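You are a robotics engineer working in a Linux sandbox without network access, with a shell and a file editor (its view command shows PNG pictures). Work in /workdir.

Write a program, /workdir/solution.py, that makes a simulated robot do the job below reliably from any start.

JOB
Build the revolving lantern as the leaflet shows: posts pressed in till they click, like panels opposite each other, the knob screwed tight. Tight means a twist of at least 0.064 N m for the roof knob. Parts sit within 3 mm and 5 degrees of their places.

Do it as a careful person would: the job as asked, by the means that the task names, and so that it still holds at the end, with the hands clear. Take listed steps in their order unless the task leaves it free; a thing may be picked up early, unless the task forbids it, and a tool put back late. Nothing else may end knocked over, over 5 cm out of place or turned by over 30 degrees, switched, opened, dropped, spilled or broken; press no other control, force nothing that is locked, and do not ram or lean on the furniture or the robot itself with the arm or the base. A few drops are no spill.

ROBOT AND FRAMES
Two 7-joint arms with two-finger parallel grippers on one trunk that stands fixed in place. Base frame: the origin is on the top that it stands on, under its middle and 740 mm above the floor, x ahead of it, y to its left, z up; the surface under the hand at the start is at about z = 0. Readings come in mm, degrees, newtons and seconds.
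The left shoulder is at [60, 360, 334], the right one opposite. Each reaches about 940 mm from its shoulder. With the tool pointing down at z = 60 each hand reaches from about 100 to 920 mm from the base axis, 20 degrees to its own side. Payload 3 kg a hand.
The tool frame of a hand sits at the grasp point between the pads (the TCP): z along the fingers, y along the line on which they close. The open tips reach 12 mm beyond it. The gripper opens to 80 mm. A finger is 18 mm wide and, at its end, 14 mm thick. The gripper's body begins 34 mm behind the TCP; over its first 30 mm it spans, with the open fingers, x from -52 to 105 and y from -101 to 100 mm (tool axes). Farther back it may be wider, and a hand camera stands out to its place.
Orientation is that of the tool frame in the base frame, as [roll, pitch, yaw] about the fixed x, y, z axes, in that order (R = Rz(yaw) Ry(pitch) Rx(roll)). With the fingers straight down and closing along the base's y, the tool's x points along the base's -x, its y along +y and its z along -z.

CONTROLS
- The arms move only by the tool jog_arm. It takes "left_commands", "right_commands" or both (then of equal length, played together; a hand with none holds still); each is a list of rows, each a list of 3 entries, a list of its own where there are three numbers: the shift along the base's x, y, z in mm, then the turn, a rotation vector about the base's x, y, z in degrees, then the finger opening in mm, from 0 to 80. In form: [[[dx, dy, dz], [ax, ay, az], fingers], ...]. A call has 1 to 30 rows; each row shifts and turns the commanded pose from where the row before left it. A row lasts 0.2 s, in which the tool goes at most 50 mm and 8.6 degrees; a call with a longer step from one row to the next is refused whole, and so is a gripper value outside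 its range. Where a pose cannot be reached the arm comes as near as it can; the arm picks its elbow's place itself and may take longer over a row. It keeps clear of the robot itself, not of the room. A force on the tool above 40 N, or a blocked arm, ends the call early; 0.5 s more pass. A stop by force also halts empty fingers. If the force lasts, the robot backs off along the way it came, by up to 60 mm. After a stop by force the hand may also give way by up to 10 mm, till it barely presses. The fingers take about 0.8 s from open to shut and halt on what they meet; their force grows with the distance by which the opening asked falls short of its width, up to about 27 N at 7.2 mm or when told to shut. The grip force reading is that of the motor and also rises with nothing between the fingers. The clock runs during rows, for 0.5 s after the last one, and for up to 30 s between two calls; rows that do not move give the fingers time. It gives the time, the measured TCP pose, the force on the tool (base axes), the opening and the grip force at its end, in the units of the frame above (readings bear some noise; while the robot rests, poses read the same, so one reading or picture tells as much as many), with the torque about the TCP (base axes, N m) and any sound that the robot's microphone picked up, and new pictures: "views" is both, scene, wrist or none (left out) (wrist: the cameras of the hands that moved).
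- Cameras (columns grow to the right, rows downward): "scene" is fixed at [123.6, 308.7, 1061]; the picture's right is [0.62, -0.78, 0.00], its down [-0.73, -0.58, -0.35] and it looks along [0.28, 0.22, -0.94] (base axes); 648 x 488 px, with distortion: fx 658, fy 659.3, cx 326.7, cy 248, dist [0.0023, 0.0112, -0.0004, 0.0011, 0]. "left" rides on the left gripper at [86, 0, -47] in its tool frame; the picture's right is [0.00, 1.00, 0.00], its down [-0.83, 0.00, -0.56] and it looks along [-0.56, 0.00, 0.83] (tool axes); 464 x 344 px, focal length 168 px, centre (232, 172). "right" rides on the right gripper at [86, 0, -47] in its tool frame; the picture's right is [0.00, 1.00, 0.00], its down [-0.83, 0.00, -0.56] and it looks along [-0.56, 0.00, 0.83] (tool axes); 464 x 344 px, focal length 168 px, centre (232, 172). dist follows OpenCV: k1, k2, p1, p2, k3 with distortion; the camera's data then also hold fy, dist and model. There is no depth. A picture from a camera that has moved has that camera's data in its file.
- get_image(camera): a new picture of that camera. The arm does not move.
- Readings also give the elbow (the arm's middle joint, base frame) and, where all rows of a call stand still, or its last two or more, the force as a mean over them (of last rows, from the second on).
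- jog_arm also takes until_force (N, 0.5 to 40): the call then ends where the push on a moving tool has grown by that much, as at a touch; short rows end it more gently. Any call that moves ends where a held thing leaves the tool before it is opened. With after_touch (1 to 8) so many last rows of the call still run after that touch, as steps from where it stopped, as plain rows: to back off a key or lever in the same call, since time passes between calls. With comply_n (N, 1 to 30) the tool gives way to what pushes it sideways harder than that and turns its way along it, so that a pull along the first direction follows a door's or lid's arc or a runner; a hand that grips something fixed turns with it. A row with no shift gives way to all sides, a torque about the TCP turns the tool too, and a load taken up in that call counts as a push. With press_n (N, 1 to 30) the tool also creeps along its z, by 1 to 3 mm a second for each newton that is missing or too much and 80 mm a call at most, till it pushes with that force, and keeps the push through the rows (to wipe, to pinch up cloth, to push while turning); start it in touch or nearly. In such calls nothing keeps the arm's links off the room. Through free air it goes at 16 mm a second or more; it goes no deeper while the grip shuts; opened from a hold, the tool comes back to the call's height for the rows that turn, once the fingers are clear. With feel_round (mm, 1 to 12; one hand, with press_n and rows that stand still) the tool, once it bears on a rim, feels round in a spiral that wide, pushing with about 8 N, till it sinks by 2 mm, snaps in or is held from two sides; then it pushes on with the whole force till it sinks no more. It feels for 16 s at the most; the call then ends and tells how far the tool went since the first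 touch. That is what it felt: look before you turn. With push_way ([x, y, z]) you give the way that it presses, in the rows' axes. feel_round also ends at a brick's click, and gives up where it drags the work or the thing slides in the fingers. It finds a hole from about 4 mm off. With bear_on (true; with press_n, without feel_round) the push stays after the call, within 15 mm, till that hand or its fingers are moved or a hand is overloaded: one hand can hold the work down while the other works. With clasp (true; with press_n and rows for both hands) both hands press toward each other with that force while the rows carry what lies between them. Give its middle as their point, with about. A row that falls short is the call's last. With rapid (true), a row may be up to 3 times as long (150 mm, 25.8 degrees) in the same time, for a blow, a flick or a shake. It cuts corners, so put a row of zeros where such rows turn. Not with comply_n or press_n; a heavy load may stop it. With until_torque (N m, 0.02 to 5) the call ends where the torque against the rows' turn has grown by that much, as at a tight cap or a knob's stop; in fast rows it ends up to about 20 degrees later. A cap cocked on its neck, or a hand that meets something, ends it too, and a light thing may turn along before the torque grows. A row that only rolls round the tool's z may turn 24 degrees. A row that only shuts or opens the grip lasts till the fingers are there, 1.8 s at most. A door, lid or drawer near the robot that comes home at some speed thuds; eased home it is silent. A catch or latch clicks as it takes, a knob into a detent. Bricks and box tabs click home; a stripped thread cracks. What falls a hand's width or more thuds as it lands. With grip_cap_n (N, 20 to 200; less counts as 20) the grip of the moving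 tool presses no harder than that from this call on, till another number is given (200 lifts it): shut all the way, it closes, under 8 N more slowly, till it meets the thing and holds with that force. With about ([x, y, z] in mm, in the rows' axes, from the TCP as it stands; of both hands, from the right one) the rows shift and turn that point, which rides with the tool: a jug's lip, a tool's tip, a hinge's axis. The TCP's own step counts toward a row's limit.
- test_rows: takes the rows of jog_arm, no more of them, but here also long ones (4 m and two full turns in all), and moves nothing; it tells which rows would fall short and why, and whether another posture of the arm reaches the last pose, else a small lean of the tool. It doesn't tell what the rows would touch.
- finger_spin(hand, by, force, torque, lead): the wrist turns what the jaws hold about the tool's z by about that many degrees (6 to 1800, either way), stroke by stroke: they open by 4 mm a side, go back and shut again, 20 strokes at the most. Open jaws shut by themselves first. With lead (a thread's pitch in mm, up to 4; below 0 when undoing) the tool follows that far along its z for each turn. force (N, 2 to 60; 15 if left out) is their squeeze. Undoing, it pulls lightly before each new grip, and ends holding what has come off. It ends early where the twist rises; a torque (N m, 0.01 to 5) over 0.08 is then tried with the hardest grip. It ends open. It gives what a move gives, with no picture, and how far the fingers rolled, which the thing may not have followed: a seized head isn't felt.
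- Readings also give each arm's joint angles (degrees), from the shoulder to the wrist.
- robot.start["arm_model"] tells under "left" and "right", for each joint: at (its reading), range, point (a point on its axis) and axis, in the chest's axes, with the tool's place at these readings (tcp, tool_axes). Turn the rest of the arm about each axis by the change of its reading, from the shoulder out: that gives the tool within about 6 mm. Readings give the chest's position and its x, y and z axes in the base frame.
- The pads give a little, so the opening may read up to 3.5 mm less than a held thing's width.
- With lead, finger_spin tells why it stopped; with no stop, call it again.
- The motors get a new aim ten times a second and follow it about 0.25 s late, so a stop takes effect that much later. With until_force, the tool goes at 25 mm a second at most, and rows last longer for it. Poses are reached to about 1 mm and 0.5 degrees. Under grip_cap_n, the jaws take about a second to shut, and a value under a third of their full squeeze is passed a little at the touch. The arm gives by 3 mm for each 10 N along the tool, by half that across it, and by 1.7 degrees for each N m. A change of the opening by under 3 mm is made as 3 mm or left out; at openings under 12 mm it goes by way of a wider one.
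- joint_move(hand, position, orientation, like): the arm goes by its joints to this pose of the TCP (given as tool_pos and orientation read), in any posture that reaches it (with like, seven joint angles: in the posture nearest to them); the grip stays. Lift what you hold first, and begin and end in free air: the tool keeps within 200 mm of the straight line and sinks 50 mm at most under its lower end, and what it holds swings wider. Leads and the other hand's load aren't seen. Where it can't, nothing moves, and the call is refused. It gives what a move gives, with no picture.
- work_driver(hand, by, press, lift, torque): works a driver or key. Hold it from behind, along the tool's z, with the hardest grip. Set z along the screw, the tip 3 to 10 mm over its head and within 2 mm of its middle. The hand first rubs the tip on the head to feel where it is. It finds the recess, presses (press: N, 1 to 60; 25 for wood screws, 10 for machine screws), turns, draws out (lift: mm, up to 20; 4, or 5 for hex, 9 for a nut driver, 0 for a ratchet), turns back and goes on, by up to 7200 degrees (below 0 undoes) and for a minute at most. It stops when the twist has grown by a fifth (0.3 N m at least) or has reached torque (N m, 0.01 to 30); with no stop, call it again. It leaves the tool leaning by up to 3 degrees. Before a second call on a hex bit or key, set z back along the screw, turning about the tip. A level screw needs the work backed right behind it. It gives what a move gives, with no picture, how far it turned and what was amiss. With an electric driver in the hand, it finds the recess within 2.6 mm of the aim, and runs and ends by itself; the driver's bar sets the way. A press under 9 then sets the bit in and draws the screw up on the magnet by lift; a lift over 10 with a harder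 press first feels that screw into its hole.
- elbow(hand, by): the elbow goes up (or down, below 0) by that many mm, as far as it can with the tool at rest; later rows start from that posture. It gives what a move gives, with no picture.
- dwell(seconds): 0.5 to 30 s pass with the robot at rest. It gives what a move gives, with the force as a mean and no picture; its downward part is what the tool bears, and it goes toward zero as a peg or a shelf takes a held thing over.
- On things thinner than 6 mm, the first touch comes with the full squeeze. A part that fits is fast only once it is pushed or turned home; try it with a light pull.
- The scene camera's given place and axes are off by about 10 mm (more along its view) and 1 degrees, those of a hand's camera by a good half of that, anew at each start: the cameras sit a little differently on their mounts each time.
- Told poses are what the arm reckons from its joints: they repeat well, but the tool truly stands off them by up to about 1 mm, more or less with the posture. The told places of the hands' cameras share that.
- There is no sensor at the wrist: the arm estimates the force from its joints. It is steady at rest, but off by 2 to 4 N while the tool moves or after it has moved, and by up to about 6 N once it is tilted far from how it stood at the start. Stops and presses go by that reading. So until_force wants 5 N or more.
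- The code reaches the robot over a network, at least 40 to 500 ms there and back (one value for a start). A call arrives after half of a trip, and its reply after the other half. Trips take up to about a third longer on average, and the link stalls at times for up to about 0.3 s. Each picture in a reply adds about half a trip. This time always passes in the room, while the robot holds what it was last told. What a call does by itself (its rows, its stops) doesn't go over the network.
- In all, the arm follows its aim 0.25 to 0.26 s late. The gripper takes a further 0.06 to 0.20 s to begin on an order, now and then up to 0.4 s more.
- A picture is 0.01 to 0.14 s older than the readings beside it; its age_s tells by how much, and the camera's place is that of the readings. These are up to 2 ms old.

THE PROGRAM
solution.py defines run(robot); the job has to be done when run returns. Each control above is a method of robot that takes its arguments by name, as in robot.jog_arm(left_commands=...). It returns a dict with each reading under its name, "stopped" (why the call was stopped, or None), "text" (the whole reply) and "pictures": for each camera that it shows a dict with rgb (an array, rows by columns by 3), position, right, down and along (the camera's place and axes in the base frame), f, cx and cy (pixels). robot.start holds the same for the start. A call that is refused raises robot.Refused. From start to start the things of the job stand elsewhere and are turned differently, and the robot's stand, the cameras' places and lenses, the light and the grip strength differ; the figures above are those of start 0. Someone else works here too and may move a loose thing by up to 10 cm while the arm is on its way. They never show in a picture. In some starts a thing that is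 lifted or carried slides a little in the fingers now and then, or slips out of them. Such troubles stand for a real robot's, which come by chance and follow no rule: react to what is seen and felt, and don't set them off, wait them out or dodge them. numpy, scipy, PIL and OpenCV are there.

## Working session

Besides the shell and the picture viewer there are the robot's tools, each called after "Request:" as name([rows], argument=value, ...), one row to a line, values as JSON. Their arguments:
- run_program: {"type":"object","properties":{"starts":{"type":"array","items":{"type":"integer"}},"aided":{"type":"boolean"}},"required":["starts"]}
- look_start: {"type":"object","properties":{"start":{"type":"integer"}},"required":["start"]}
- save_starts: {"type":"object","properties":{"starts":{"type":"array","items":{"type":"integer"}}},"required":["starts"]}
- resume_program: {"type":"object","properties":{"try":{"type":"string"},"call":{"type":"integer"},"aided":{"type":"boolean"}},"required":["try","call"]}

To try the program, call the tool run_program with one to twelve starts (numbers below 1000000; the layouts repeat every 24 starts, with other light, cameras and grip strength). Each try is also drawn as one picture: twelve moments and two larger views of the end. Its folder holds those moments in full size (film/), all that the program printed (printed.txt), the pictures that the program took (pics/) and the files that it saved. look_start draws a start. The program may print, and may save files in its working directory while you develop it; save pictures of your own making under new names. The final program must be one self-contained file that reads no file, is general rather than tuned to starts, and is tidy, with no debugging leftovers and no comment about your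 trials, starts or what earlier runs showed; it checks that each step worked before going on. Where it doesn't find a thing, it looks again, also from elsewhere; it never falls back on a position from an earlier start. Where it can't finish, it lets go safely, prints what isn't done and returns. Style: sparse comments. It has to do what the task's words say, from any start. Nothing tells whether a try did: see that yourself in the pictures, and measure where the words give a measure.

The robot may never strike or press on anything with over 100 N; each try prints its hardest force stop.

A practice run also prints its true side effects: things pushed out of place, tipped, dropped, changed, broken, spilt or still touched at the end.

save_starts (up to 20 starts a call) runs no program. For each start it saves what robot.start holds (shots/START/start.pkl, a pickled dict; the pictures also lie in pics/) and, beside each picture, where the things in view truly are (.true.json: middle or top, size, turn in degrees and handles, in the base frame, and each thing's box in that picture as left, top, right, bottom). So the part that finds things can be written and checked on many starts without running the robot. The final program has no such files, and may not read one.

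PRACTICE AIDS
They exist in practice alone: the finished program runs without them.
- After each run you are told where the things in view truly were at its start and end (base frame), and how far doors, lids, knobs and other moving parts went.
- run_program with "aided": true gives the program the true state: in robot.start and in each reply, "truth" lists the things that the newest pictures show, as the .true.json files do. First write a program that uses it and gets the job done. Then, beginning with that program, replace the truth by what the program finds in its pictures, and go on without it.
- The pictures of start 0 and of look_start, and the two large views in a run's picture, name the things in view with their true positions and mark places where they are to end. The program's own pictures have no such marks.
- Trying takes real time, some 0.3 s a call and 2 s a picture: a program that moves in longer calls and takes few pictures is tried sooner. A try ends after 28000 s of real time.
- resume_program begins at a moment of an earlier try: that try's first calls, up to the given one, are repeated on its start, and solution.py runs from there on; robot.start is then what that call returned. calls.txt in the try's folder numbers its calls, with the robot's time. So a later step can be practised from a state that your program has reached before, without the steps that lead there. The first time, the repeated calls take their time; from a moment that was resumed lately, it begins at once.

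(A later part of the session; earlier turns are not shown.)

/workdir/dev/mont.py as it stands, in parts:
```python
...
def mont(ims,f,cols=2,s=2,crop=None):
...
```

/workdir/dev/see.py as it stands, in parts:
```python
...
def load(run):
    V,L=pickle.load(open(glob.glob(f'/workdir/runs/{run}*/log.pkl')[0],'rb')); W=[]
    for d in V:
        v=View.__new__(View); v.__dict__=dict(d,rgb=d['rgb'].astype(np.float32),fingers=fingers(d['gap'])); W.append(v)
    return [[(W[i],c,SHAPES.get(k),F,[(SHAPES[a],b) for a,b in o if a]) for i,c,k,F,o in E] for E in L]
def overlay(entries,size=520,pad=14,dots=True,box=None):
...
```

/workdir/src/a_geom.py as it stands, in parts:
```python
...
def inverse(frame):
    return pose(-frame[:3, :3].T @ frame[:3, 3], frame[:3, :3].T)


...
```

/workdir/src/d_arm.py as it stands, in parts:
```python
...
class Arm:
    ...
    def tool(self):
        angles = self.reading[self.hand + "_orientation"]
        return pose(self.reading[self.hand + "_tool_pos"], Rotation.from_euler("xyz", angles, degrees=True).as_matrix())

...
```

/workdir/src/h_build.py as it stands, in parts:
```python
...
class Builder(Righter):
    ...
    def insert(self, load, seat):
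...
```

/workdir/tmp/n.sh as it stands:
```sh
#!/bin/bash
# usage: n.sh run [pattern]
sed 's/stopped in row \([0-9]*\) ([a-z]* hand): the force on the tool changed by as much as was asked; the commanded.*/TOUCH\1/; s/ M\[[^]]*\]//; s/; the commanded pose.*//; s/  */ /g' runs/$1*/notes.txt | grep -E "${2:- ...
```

```bash
cd /workdir && for r in 020_start1 020_start22 020_start3 023_start25 023_start27 024_start28 024_start29 024_start31 024_start33 024_start34 024_start35; do echo $r; tmp/n.sh $r 'lens' 200; tmp/n.sh $r 'err lamp' | head -2;  tmp/n.sh $r 'refit lamp' | head -2; done; tmp/n.sh 024_start34 . 160 | sed -n 17,50p
```

```text
020_start1
#0 lens left [-0.68 1.52 7.87 -0.38 0.43 -0.29 3.67 3.22 0.5 ] 0.99
#1 lens right [-2.59 1.17 1.46 -0.65 0.35 0.19 0.49 0.28 -0.75] 0.97
 err lamp [ 0.5 -0.2 2. ] tilt 0 1.4
 err lamp [0.7 0.3 2.9] tilt 1 0.1
#3 refit lamp [-0.28 0.54 0.48 -0. -0. -0. ] 0.97
#4 refit lamp [ 0.07 0.48 1. -0.01 0. -0.01] 0.96
020_start22
#0 lens left [-3.95 -0.83 -4.64 -0. 0.13 -0.34 -4.95 -5.66 0.28] 0.94
#1 lens right [ 1.56 0.97 -10.11 0.41 -0.66 -0.52 -0.78 -0.4 0.16] 0.97
 err lamp [ 1.5 -1.1 0.1] tilt 0 0.8
 err lamp [ 0.9 -1. 0.6] tilt 1 0.2
#3 refit lamp [-1.15 -0.77 0.03 0. -0. -0. ] 0.96
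#4 refit lamp [-0.13 -0.15 -0.14 0. -0. 0. ] 0.96
020_start3
#0 lens left [-3.44 -5.72 -9.23 0.49 0.28 -0.05 -8.24 1.89 0.66] 0.96
#1 lens right [ 3.23 -3.42 -8.85 -0.01 -0.17 -0.23 0.27 -0.51 -0.45] 0.97
 err lamp [-0.8 0.9 0.9] tilt 0 0.4
 err lamp [-1.3 0.5 -0.2] tilt 0 0.3
#3 refit lamp [-1.41 1.04 0.06 -0. -0. -0. ] 0.95
#4 refit lamp [-0.06 -0.03 0.23 -0. -0. -0. ] 0.96
023_start25
#0 lens left [-0.24 -1.64 -0.64 0.15 0.38 0.35 -1.1 -4.28 -0.66] 0.96
#1 lens right [-0.22 0.24 3.57 0.62 -0.17 0.21 0.11 0.42 0.54] 0.98
#3 refit lamp [ 0.57 -0.2 -0.05 -0. 0. 0. ] 0.94
#4 refit lamp [-0.04 0. -0.01 -0. 0. -0. ] 0.93
023_start27
#0 lens left [ 1.65 0.27 1.91 -0.19 0.31 -0.71 -1.34 7.67 0.64] 0.98
#1 lens right [ 7.66 -0.95 0.41 -0.68 -0.17 0.47 -0.83 -0.26 -1.11] 0.96
#3 refit lamp [-2.64 1.05 0.3 -0. 0. -0. ] 0.91
#4 refit lamp [ 0.08 0.05 0.44 -0. 0. -0. ] 0.95
024_start28
#0 lens left [ 2.89 0.14 -4.66 -0.09 0.16 -0.34 -1.63 -1.57 1.06] 0.96
#1 lens right [ 2.11 -4.05 5.35 0.21 0.31 -0.41 1.8 -0.15 -0.57] 0.56
#4 lens right [ 1.14 -4.76 7.75 0.43 0.45 -0.38 -4.32 -3.82 0.57] 0.93
 err lamp [-1.5 0.7 6.2] tilt 0 1.5
 err lamp [-1.1 0.6 6.2] tilt 2 1.2
#6 refit lamp [-1.21 -2.78 0.06 0. 0. -0. ] 0.99
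#7 refit lamp [ 0.3 -0.25 0.65 0. 0. -0. ] 0.98
024_start29
#0 lens left [-2.29 -0.17 1.82 -0.53 0.14 0.46 2.93 -5.7 -0.5 ] 0.97
#1 lens right [-0.02 0.7 0.03 0.5 -1.01 1. 0.28 0.15 -0.67] 0.96
 err lamp [-1.3 0.6 3.5] tilt 0 0.4
 err lamp [-1.7 0.5 3. ] tilt 0 0.1
#3 refit lamp [ 1. -0.1 0.24 -0. -0. -0. ] 0.94
#4 refit lamp [ 0.06 0.03 0.22 -0. -0. -0. ] 0.10
024_start31
#0 lens left [-2.23 -0.44 -4.61 -0.19 0.28 -0.2 -2.16 -0.77 0.32] 0.96
#1 lens right [-0.06 0.96 8.92 -0.17 0.18 0.19 0.27 -0.15 -0.43] 0.99
 err lamp [-0.8 -0.4 0.3] tilt 0 0.3
 err lamp [ 0.2 -0.5 -1.1] tilt 0 0.2
#3 refit lamp [ 0.98 -0.47 -0.15 -0. 0. 0. ] 0.93
#4 refit lamp [ 0.07 -0.05 -0.22 -0. 0. 0. ] 0.90
024_start33
#0 lens left [-5.93 -4.29 -0.72 0.1 -0.14 -1.15 1.95 2.22 0.36] 0.99
#1 lens right [-1.62 4.42 -0.87 -0.01 -0.3 0.72 0.48 0.66 -1.17] 0.96
 err lamp [0.1 0.2 3.5] tilt 0 1.2
 err lamp [ 0.5 -0.2 2.9] tilt 1 1.1
#3 refit lamp [-1.97 -7.68 0.94 -0. -0. -0.01] 0.94
#4 refit lamp [-0.22 1.01 1.5 -0.01 0. -0.01] 0.97
024_start34
#0 lens left [ 1.06 6.05 -15.78 0.15 -0.04 -0.02 -1.74 5.23 -0.2 ] 0.92
#1 lens right [ 2.89 1.98 4.82 -0.24 -0.08 0.48 0.03 0.01 -0.24] 0.97
 err lamp [-1.1 0.5 4.9] tilt 1 1.9
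 err lamp [-0.8 -0.3 4.9] tilt 2 0.7
#3 refit lamp [ 1.4 1.34 -0.05 0. 0. 0. ] 0.93
#4 refit lamp [-0.15 0.16 0.31 -0. 0. -0. ] 0.96
024_start35
#0 lens left [-1.05 -1.96 -7.54 -0.06 0.52 -0.23 -0.86 2.63 0.73] 0.98
#1 lens right [ 0.22 1.21 -0.05 -0.23 0.12 0.52 0.17 0.58 -1.24] 0.96
 err lamp [ 1.1 -0.4 1.7] tilt 0 0.5
 err lamp [1.3 0.6 1.8] tilt 1 0.4
#3 refit lamp [-2.95 -4.18 0.83 -0. -0. -0.01] 0.90
#4 refit lamp [-0.48 1.48 2.03 -0.01 -0.01 -0.01] 0.92
stock drum [[0.76, 0.74, 0.01]]
stock lamp [[0.83, 0.65, 0.0]]
stock knob [[0.9, 0.78, 84.02], [0.9, 0.78, 84.12]]
 no right 3.46 tilt 12 yaw 40 [0. 0.] short: row 5, 6, 7, 8, 9, 10, 11, 12, 13, 14 (row 5: the arm would meet the other arm; short by 33.0 mm and 2.0 degrees; n
 no right 3.72 tilt 12 yaw -140 [0. 0.] short: row 7, 8, 9, 10, 11, 12, 13, 14, 15, 16 (row 7: the arm would meet the other arm; short by 45.0 mm and 13.0 degre
 no right 4.72 tilt 0 yaw -40 [0. 0.] short: row 5, 6, 7, 8, 9, 10, 11, 12, 13, 14 (row 5: the arm would meet the other arm; short by 33.0 mm and 4.0 degrees; n
== left 4.90 tilt 42 yaw -150 [0. 0.] 
#3 refit lamp [ 1.4 1.34 -0.05 0. 0. 0. ] 0.93
#4 refit lamp [-0.15 0.16 0.31 -0. 0. -0. ] 0.96
down [ 0.39 -0.74 -0.28] l t178 [254.4 380.9 28.4] F[-1.8 -3.8 0.7] gap 52.1/0 
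shut l t180 [254.3 380.9 28.4] F[-1.8 -3.7 0.8] gap 32.1/37 
== left 0.00 tilt 42 yaw 31 [0. 0.] 
#5 held lamp 0.20 0.32 2.00
SLID [ 3.95 -0. 2.32] [ 0. -1.91 -0. ]
 err lamp [-1.1 0.5 4.9] tilt 1 1.9
#6 lantern [-2.19 -1.43 -0.68 0. 0. 0.3 ] 1.00
#7 held lamp 1.00 2.00 2.00
 err lamp [-0.8 -0.3 4.9] tilt 2 0.7
#8 lantern [-0.05 -0.28 -0.3 0. -0. -0.03] 1.00
off [-0.31 -0.66 0.15] [-0.01 0.72 -0.21]
#9 held lamp 1.00 2.00 2.00
 err lamp [-0.8 0.2 5.1] tilt 2 0.2
#10 lantern [-0.18 -0.06 0.14 0. -0. -0. ] 0.99
off [ 0.01 -0.05 0.25] [-0.08 -0.14 0.13]
in 18.38 l t201 [233.7 -68.6 41.6] F[ 0.3 0.5 -0.2] gap 32.1/38 TOUCH5
MISS lamp 4.38
#11 held lamp 1.00 2.00 2.00
 err lamp [-1. 0. 4.2] tilt 1 0.2
#12 lantern [-0.05 0.21 -0.16 0. -0. 0.04] 1.00
#13 held lamp 0.98 1.94 2.00
 err lamp [-1.6 -0.1 4.9] tilt 1 0.4
#14 lantern [-0.1 -0.12 -0.04 0. -0. -0.05] 1.00
off [ 0.03 -0.11 0.74] [-0.04 0.36 0.09]
#15 held lamp 0.98 1.94 2.00
```

```bash
cd /workdir && python3 - <<'E'
import sys; sys.path.insert(0,'dev')
from see import *
ims=[]
L=load('024_start34')
for n in (0,):
    for e in L[n]: ims.append(('34 %d'%n,overlay([e],440))); print(e[0].tool[:3,3].round(), e[0].focal, e[0].centre, e[0].dist, (inverse(e[0].tool)@e[0].told)[:3].round(3))
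for n in (4,5,7): ims.append(('34 %d'%n,overlay(L[n],440)))
L=load('024_start28')
for n in (7,8,10): ims.append(('28 %d'%n,overlay(L[n],440)))
mont(ims,'tmp/a.png',3,1)
E
tmp/n.sh 024_start28 . 160 | sed -n 9,48p
```

```text
[259. -62. 114.] [167.5 167.5] [231.5 171.5] [0. 0. 0. 0. 0.] [[ -0.    -0.83  -0.56  86.  ]
 [  1.    -0.    -0.     0.  ]
 [  0.    -0.56   0.83 -47.  ]]
[248. -60. 115.] [167.5 167.5] [231.5 171.5] [0. 0. 0. 0. 0.] [[  0.    -0.83  -0.56  86.  ]
 [  1.     0.     0.     0.  ]
 [ -0.    -0.56   0.83 -47.  ]]
[252. -69. 114.] [167.5 167.5] [231.5 171.5] [0. 0. 0. 0. 0.] [[  0.    -0.83  -0.56  86.  ]
 [  1.     0.     0.    -0.  ]
 [  0.    -0.56   0.83 -47.  ]]
#0 lens left [ 2.89 0.14 -4.66 -0.09 0.16 -0.34 -1.63 -1.57 1.06] 0.96
#1 lens right [ 2.11 -4.05 5.35 0.21 0.31 -0.41 1.8 -0.15 -0.57] 0.56
#2 refit base [ 2.39 4.21 6.95 -0.02 -0.02 -1.11] 0.20
#3 search base [[0.75, 0.23, 0.02]] [232.6 -85.59 2.48]
 truth lantern base [228.0, -90.0, 11.0] 80.00 0 [0.0, 22.0]
found base [232.6 -85.59 2.48] 0.00
#4 lens right [ 1.14 -4.76 7.75 0.43 0.45 -0.38 -4.32 -3.82 0.57] 0.93
#5 survey
stock base [[0.89, 0.56, 0.02]]
stock frame [[0.87, 0.87, 0.02]]
stock roof [[0.86, 0.77, 0.01]]
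stock rack [[0.7, 0.75, 0.04]]
stock stand [[0.61, 0.58, 0.08]]
stock drum [[0.73, 0.55, 0.01]]
stock lamp [[0.83, 0.8, 0.0]]
stock knob [[0.9, 0.85, 92.0], [0.9, 0.85, 92.0]]
 OFF yellow lantern panel 4
 OFF red lantern panel 4
 no right 7.02 tilt 12 yaw -20 [0. 0.] short: row 9, 10, 11, 12, 13 (row 9: the arm would meet the robot's body; short by 17.0 mm and 0.0 degrees; another postu
 no right 7.10 tilt 12 yaw -30 [0. 0.] short: row 9, 10, 11, 12, 13 (row 9: the arm would meet the robot's body; short by 17.0 mm and 0.0 degrees; another postu
== left 10.26 tilt 42 yaw 90 [ 0.59 -0.68] 
#6 refit lamp [-1.21 -2.78 0.06 0. 0. -0. ] 0.99
#7 refit lamp [ 0.3 -0.25 0.65 0. 0. -0. ] 0.98
down [-0.24 0.01 0.16] l t243 [156.7 243.2 28.5] F[-0.6 -1.2 0.4] gap 52.0/0 
shut l t244 [156.8 243.3 28.3] F[ 0.2 -1.7 0.3] gap 32.2/37 
== left 0.00 tilt 42 yaw 170 [0. 0.] 
#8 held lamp 0.08 0.11 1.82
SLID [ 4.01 -0.29 2.58] [0.48 1.32 0.05]
 err lamp [-1.5 0.7 6.2] tilt 0 1.5
#9 lantern [ 2.6 -0.63 1.5 0. 0. 0.49] 1.00
#10 held lamp 0.87 1.75 1.80
 err lamp [-1.1 0.6 6.2] tilt 2 1.2
#11 lantern [ 0.19 -0.28 0.1 0.01 0. 0.07] 0.96
off [ 0.11 -0.18 0.38] [-1.15 -0.07 0.15]
#12 held lamp 0.87 1.75 1.83
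 err lamp [-1.7 0.3 6.7] tilt 1 0.1
#13 lantern [ 0.16 0.03 -0.03 0. 0.01 -0.02] 0.98
off [0.37 0.25 0.11] [-0.07 -0.09 0.16]
in 19.64 l t263 [243.3 -92.2 42. ] F[-3. -1.1 0.5] gap 32.2/37 TOUCH5
MISS lamp 5.64
```

View /workdir/tmp/a.png

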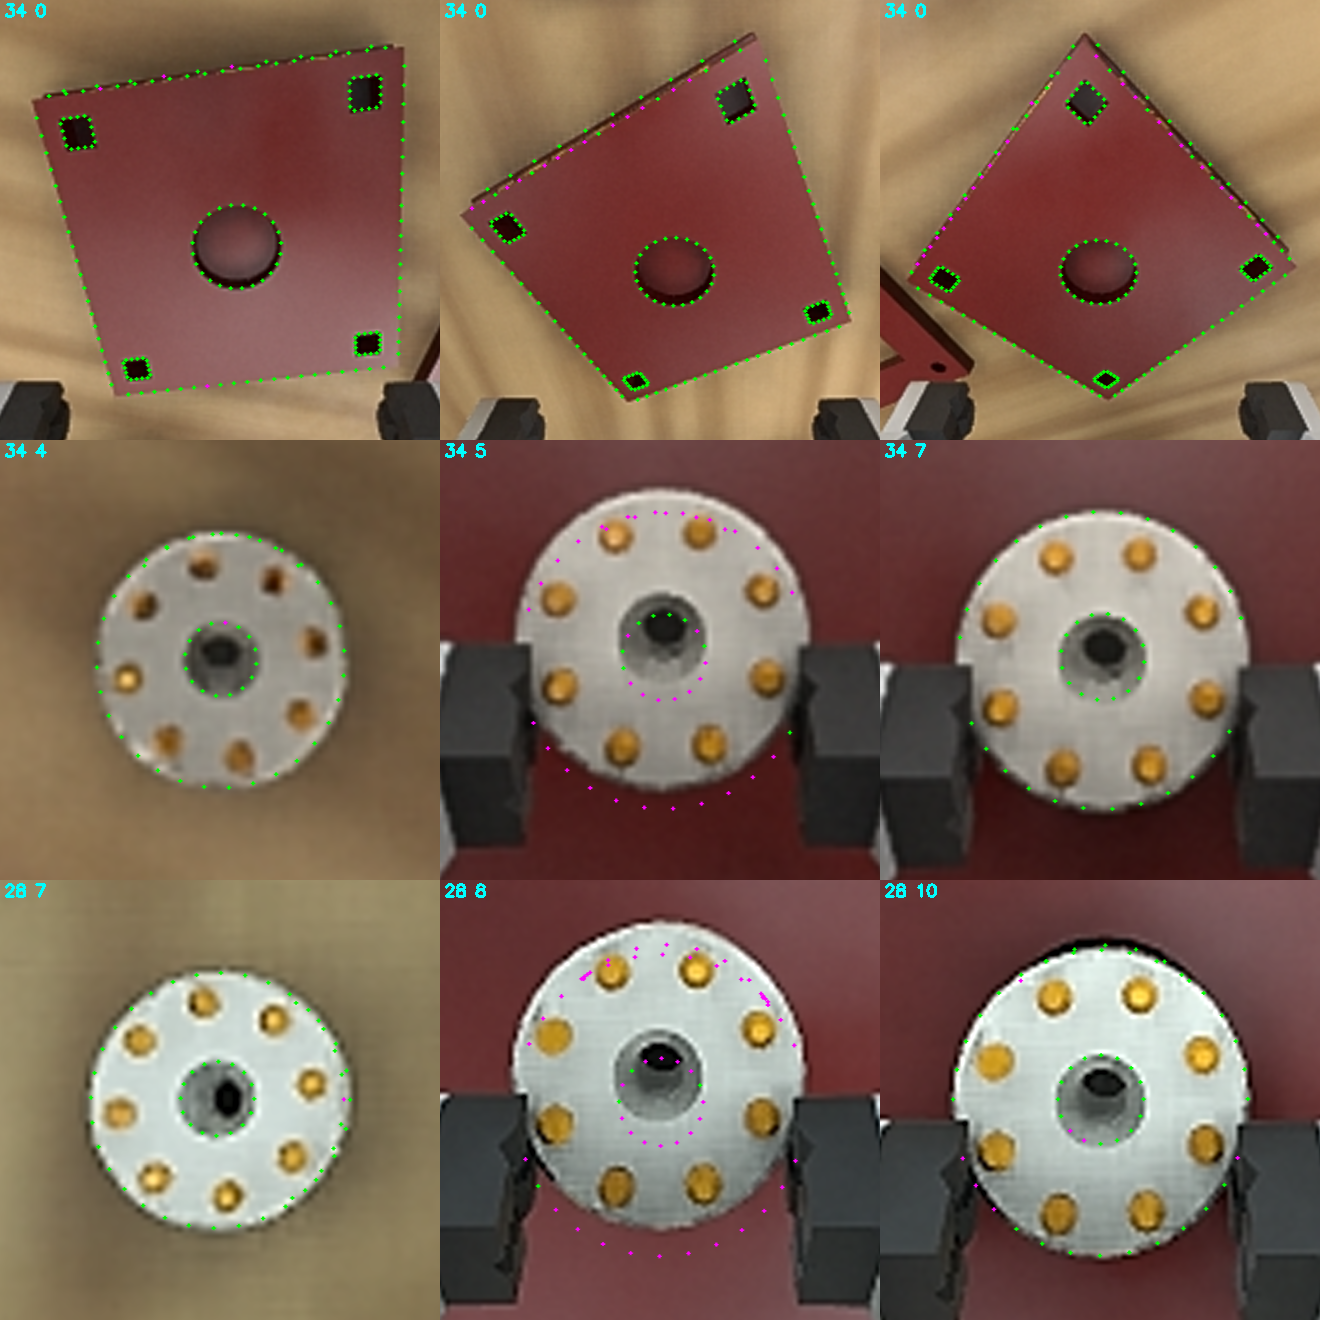

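```bash
cd /workdir; wc -l src/*.py; cat src/a_geom.py src/b_vision.py
```

```text
   88 src/a_geom.py
  207 src/b_vision.py
  221 src/c_parts.py
  188 src/d_arm.py
   97 src/e_space.py
  234 src/f_find.py
  402 src/g_handle.py
  155 src/g_look.py
  110 src/g_right.py
  264 src/h_build.py
 1966 total
"""Builds the revolving lantern with two arms, guided by the hand cameras and by touch."""
import functools
import itertools

import cv2
import numpy as np
from scipy.spatial.transform import Rotation

UP = np.array([0.0, 0.0, 1.0])
HANDS = ("left", "right")


# ---------------------------------------------------------------- geometry

def turn(vector):
    return Rotation.from_rotvec(np.radians(np.asarray(vector, float))).as_matrix()


def turn_of(matrix):
    return np.degrees(Rotation.from_matrix(matrix[:3, :3]).as_rotvec())


def pose(position=(0, 0, 0), rotation=None):
    result = np.eye(4)
    result[:3, 3] = position
    if rotation is not None:
        result[:3, :3] = rotation
    return result


def flat(x=0.0, y=0.0, z=0.0, yaw=0.0):
    return pose((x, y, z), turn((0, 0, yaw)))


def nudge(six):
    return pose(six[:3], turn(six[3:6]))


def moved(frame, shift):
    return pose(frame[:3, 3] + shift, frame[:3, :3])


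def swayed(frame, six, pivot=(0, 0, 0)):
    """The frame shifted and turned along the room's axes, about a point of its own."""
    axes = turn(six[3:6]) @ frame[:3, :3]
    return pose(apply(frame, pivot) + six[:3] - axes @ pivot, axes)


def inverse(frame):
    return pose(-frame[:3, :3].T @ frame[:3, 3], frame[:3, :3].T)


def apply(frame, points):
    return np.asarray(points, float) @ frame[:3, :3].T + frame[:3, 3]


def unit(vectors):
    vectors = np.asarray(vectors, float)
    return vectors / np.maximum(np.linalg.norm(vectors, axis=-1, keepdims=True), 1e-9)


def wrap(angle, period=360.0):
    return (angle + period / 2) % period - period / 2


def yaw_of(frame):
    return np.degrees(np.arctan2(frame[1, 0], frame[0, 0]))


def lean_of(frame):
    return np.degrees(np.arccos(np.clip(frame[2, 2], -1, 1)))


def downward(yaw, tilt=0.0):
    """Tool axes with the hand camera facing `yaw` and the fingers tipped that way by `tilt`."""
    return turn((0, 0, yaw)) @ turn((0, -tilt, 0)) @ np.diag([-1.0, 1.0, -1.0])


def apart(a, b):
    return np.linalg.norm(a[:3, 3] - b[:3, 3])


def stride(a, b, step, swing):
    """The shift and the turn of the equal steps from one pose to another, and their number."""
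    shift, twist = (b - a)[:3, 3], turn_of(b[:3, :3] @ a[:3, :3].T)
    count = int(max(1, np.ceil(np.linalg.norm(shift) / step), np.ceil(np.linalg.norm(twist) / swing)))
    return shift / count, twist / count, count


# ---------------------------------------------------------------- pictures and edge fitting

# How the log colour changes across an edge, towards its marked side.
ANY, DARK, LIGHT, RED, GREEN, BRASS, WHITE = range(7)
CONTRASTS = np.array([(0, 0, 0), (-0.33, -0.33, -0.33), (0.33, 0.33, 0.33), (1, -1, 0),
                      (-1, 1, 0), (0.5, 0.5, -1), (-1, 0, 1)])


class View:
    def __init__(self, picture, hand, tool, gap):
        self.rgb = np.asarray(picture["rgb"], np.float32)
        axes = np.column_stack([picture["right"], picture["down"], picture["along"]])
        self.told = pose(picture["position"], Rotation.from_matrix(axes).as_matrix())
        self.camera = self.told
        self.focal = np.array([picture["f"], picture.get("fy", picture["f"])], float)
        self.centre = np.array([picture["cx"], picture["cy"]], float) - 0.5
        self.dist = np.asarray(picture.get("dist", np.zeros(5)), float)
        self.hand, self.tool, self.gap, self.fingers = hand, tool, gap, fingers(gap)

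    def project(self, points, camera=None):
        local = apply(inverse(self.camera if camera is None else camera), points)
        xy = local[..., :2] / np.maximum(local[..., 2:], 1e-3)
        r2 = np.minimum((xy ** 2).sum(-1, keepdims=True), 4.0)
        return xy * (1 + r2 * (self.dist[0] + r2 * self.dist[1])) * self.focal + self.centre

    def inside(self, pixels, margin=2.0):
        size = np.array(self.rgb.shape[1::-1]) - 1
        return ((pixels >= margin) & (pixels <= size - margin)).all(-1)

    def sample(self, pixels, image=None):
        grid = np.clip(pixels, -10, 2000).astype(np.float32)
        image = self.rgb if image is None else image
        return cv2.remap(image, grid, None, cv2.INTER_LINEAR, borderMode=cv2.BORDER_REPLICATE)


class Shape:
    """A rigid part: sampled edges, turned surfaces and the convex solids that hide things."""

    def __init__(self):
        self.edges = np.zeros((0, 10))
        self.cones = []
        self.solids = []

    def add(self, points, along, side, kind):
        rows = [np.broadcast_to(part, points.shape) for part in (points, along, side)]
        self.edges = np.vstack([self.edges, np.column_stack(rows + [np.full(len(points), kind)])])

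    def line(self, a, b, side=(0, 0, 0), kind=ANY, count=12):
        a, b = np.asarray(a, float), np.asarray(b, float)
        self.add(a + np.linspace(0.14, 0.86, count)[:, None] * (b - a) if count < 6 else
                 a + np.linspace(0.05, 0.95, count)[:, None] * (b - a), unit(b - a), side, kind)

    def square(self, half, z, kind=ANY, count=16, at=(0, 0), inward=True):
        for k in range(4):
            frame = flat(*at, z, 90 * k)
            a, b = apply(frame, [(half, -half, 0), (half, half, 0)])
            self.line(a, b, frame[:3, 0] * (-1 if inward else 1), kind, count)

    def ring(self, radius, z, kind=ANY, count=24, at=(0, 0), side=None):
        angle = np.arange(count) * 2 * np.pi / count
        out = np.column_stack([np.cos(angle), np.sin(angle), 0 * angle])
        self.add(out * radius + (*at, z), np.cross(UP, out), -out if side is None else side, kind)

    def block(self, low, high, frame=np.eye(4)):
        normals = np.vstack([frame[:3, :3].T, -frame[:3, :3].T])
        self.solids.append((normals, np.concatenate([high, np.negative(low)]) + normals @ frame[:3, 3]))

    def cone(self, r0, z0, r1, z1, kind=ANY, count=6, at=(0, 0), sides=12):
        angle = np.arange(sides) * 2 * np.pi / sides
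        slope = (r1 - r0) / (z1 - z0)
        normals = np.column_stack([np.cos(angle), np.sin(angle), np.full(sides, -slope)])
        shrink = np.cos(np.pi / sides) if sides > 4 else 1.0
        offsets = (r0 - slope * z0) - (1 - shrink) * max(r0, r1) + normals[:, :2] @ at
        scale = np.hypot(1, slope)
        self.solids.append((np.vstack([normals / scale, UP, -UP]), np.append(offsets / scale, [z1, -z0])))
        if count:
            self.cones.append((r0, z0, r1, z1, kind, count, np.array([*at, 0.0])))

    def outline(self, eye):
        """All edges as seen from `eye`, the outlines of the turned surfaces included."""
        rows = [self.edges]
        for r0, z0, r1, z1, kind, count, at in self.cones:
            d = eye - at
            cosine = (r0 + (r1 - r0) * (d[2] - z0) / (z1 - z0)) / max(np.hypot(d[0], d[1]), 1e-6)
            for sign in (-1, 1):
                angle = np.arctan2(d[1], d[0]) + sign * np.arccos(np.clip(cosine, -1, 1))
                out = np.array([np.cos(angle), np.sin(angle), 0.0])
                a, b = at + out * r0 + UP * z0, at + out * r1 + UP * z1
                block = np.zeros((count, 10))
                block[:, :3] = a + np.linspace(0.15, 0.85, count)[:, None] * (b - a)
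                block[:, 3:6] = unit(b - a) if abs(cosine) < 0.95 else 0.0
                block[:, 6:9], block[:, 9] = -out, kind
                rows.append(block)
        return np.vstack(rows)

    def hides(self, frame, eye, points, grow=-0.3):
        back = inverse(frame)
        eye, points = apply(back, eye), apply(back, points)
        hidden = np.zeros(len(points), bool)
        for normals, offsets in self.solids:
            room = offsets + grow - normals @ eye
            rate = (points - eye) @ normals.T
            cross = room / np.where(np.abs(rate) < 1e-9, 1e-9, rate)
            enter = np.where(rate < 0, cross, 0).max(1)
            leave = np.where(rate >= 0, cross, 1).min(1)
            hidden |= np.maximum(enter, 0) < np.minimum(leave, 1)
        return hidden


def fingers(gap):
    shape = Shape()
    for side in (-1, 1):
        for inner, outer, z0, z1 in ((1, 14, -6, 9.5), (8, 22, -16, -6), (10, 27, -70, -16)):
            ys = sorted([side * (gap / 2 + inner), side * (gap / 2 + outer)])
            shape.block((-9, ys[0], z0), (9, ys[1], z1))
    shape.block((-30, -105, -90), (30, 105, -36))
    return shape


class Sight:
    """The edges of one part that one picture should show."""

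    def __init__(self, view, camera, shape, frame, others=()):
        self.view = view
        eye = camera[:3, 3]
        edges = shape.outline(apply(inverse(frame), eye))
        points = apply(frame, edges[:, :3])
        pixels = view.project(points, camera)
        along = view.project(apply(frame, edges[:, :3] + 0.1 * edges[:, 3:6]), camera) - pixels
        side = view.project(apply(frame, edges[:, :3] + 0.1 * edges[:, 6:9]), camera) - pixels
        depth = (points - eye) @ camera[:3, 2]
        keep = view.inside(pixels, 3) & (depth > 20)
        keep &= np.linalg.norm(along, axis=1) * depth > 0.015 * view.focal[0]
        keep &= ~shape.hides(frame, eye, points)
        for other, where in others:
            keep &= ~other.hides(where, eye, points - 2.0 * unit(points - eye), 0.7)
        if shape.solids:
            keep &= ~view.fingers.hides(view.tool, eye, points - 2.0 * unit(points - eye), 0.6)
        normal = unit(along[:, ::-1] * (1, -1))
        normal *= np.where((normal * side).sum(1) < 0, -1, 1)[:, None]
        self.keep, self.points, self.pixels = keep, edges[keep, :3], pixels[keep]
        self.normal, self.kinds = normal[keep], edges[keep, 9].astype(int)

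    def profile(self, reach):
        """Edge strength across each edge point, in half pixels out to `reach`."""
        steps = np.arange(-2 * reach - 4, 2 * reach + 5) * 0.5
        line = self.pixels[:, None] + steps[None, :, None] * self.normal[:, None]
        tangent = self.normal[:, None, ::-1] * (1, -1)
        colours = sum(self.view.sample(line + k * tangent) for k in (-0.8, 0, 0.8)) / 3
        slope = np.linalg.norm(colours[:, 5:-3] + colours[:, 6:-2] - colours[:, 3:-5] - colours[:, 2:-6], axis=2)
        change = np.log(colours[:, 7:-1] + 12) - np.log(colours[:, 1:-7] + 12)
        agree = np.einsum("nkc,nc->nk", change, CONTRASTS[self.kinds])
        gate = np.where(self.kinds[:, None] == ANY, 1.0, np.clip((agree - 0.01) / 0.07, 0, 1))
        gate = gate * self.view.inside(line[:, 4:-4], 1)
        return slope / 2, gate

    def measure(self, reach):
        """Up to three picture edges for each point: offsets along its normal, and weights."""
        slope, gate = self.profile(reach)
        left, mid, right = slope[:, :-2], slope[:, 1:-1], slope[:, 2:]
        near = cv2.dilate(slope.astype(np.float32), np.ones((1, 7), np.uint8))[:, 1:-1]
        worth = np.where((mid >= left) & (mid > right) & (mid > 0.55 * near), mid * gate[:, 1:-1], 0)
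        where = np.arange(mid.shape[1]) + 1 + 0.5 * (left - right) / np.minimum(left - 2 * mid + right, -1e-6)
        best = np.argsort(-worth, axis=1)[:, :3]
        worth = np.take_along_axis(worth, best, 1)
        self.offsets = np.take_along_axis(where, best, 1) * 0.5 - reach
        self.weights = np.clip((worth - 6) / 22, 0, 1) * (worth > 0.3 * worth[:, :1])


def fit(layout, spread, reaches=(6, 4, 2, 2), start=None):
    """Fits the parameters of `layout` to the pictures; gives them and the shares met of all edges and of the level ones."""
    spread = np.asarray(spread, float)
    x = np.zeros(len(spread)) if start is None else np.array(start, float)
    for reach in reaches:
        sights = [Sight(*entry) for entry in layout(x)]
        if sum(len(s.points) for s in sights) < 8:
            return x, 0.0, 0.0
        used = [i for i, s in enumerate(sights) if len(s.points)]
        for i in used:
            sights[i].measure(reach)

        def shifts(values):
            entries = layout(values)
            return np.concatenate([
                ((sights[i].view.project(apply(entries[i][3], sights[i].points), entries[i][1])
                  - sights[i].pixels) * sights[i].normal).sum(1) for i in used])

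        slopes = np.column_stack([shifts(x + step) / 0.01 for step in np.eye(len(x)) * 0.01])
        offsets = np.vstack([sights[i].offsets for i in used])
        weights = np.vstack([sights[i].weights for i in used])
        change = np.zeros(len(x))
        for width in np.geomspace(reach * 0.6, reach * 0.25, 5):
            miss = offsets - (slopes @ change)[:, None]
            votes = weights * np.exp(-0.5 * (miss / width) ** 2)
            pick = votes.argmax(1)[:, None]
            weight = np.take_along_axis(votes, pick, 1)[:, 0] / 0.6 ** 2
            normal = slopes.T @ (slopes * weight[:, None]) + np.diag(spread ** -2.0)
            target = np.take_along_axis(offsets, pick, 1)[:, 0]
            change = np.linalg.solve(normal, slopes.T @ (weight * target) - x / spread ** 2)
        x = x + change
    met = ((np.abs(miss) < 0.9) & (weights > 0.15)).any(1)
    level = np.concatenate([np.abs(sights[i].normal[:, 1]) > 0.6 for i in used])
    source = np.concatenate([np.full(len(sights[i].points), id(sights[i].view)) for i in used])
    shares = [met[source == key].mean() for key in set(source) if (source == key).mean() > 0.08]
    return x, float(min(np.mean(shares), min(shares) + 0.1)), float(met[level].sum() / max(level.sum(), 4))
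```

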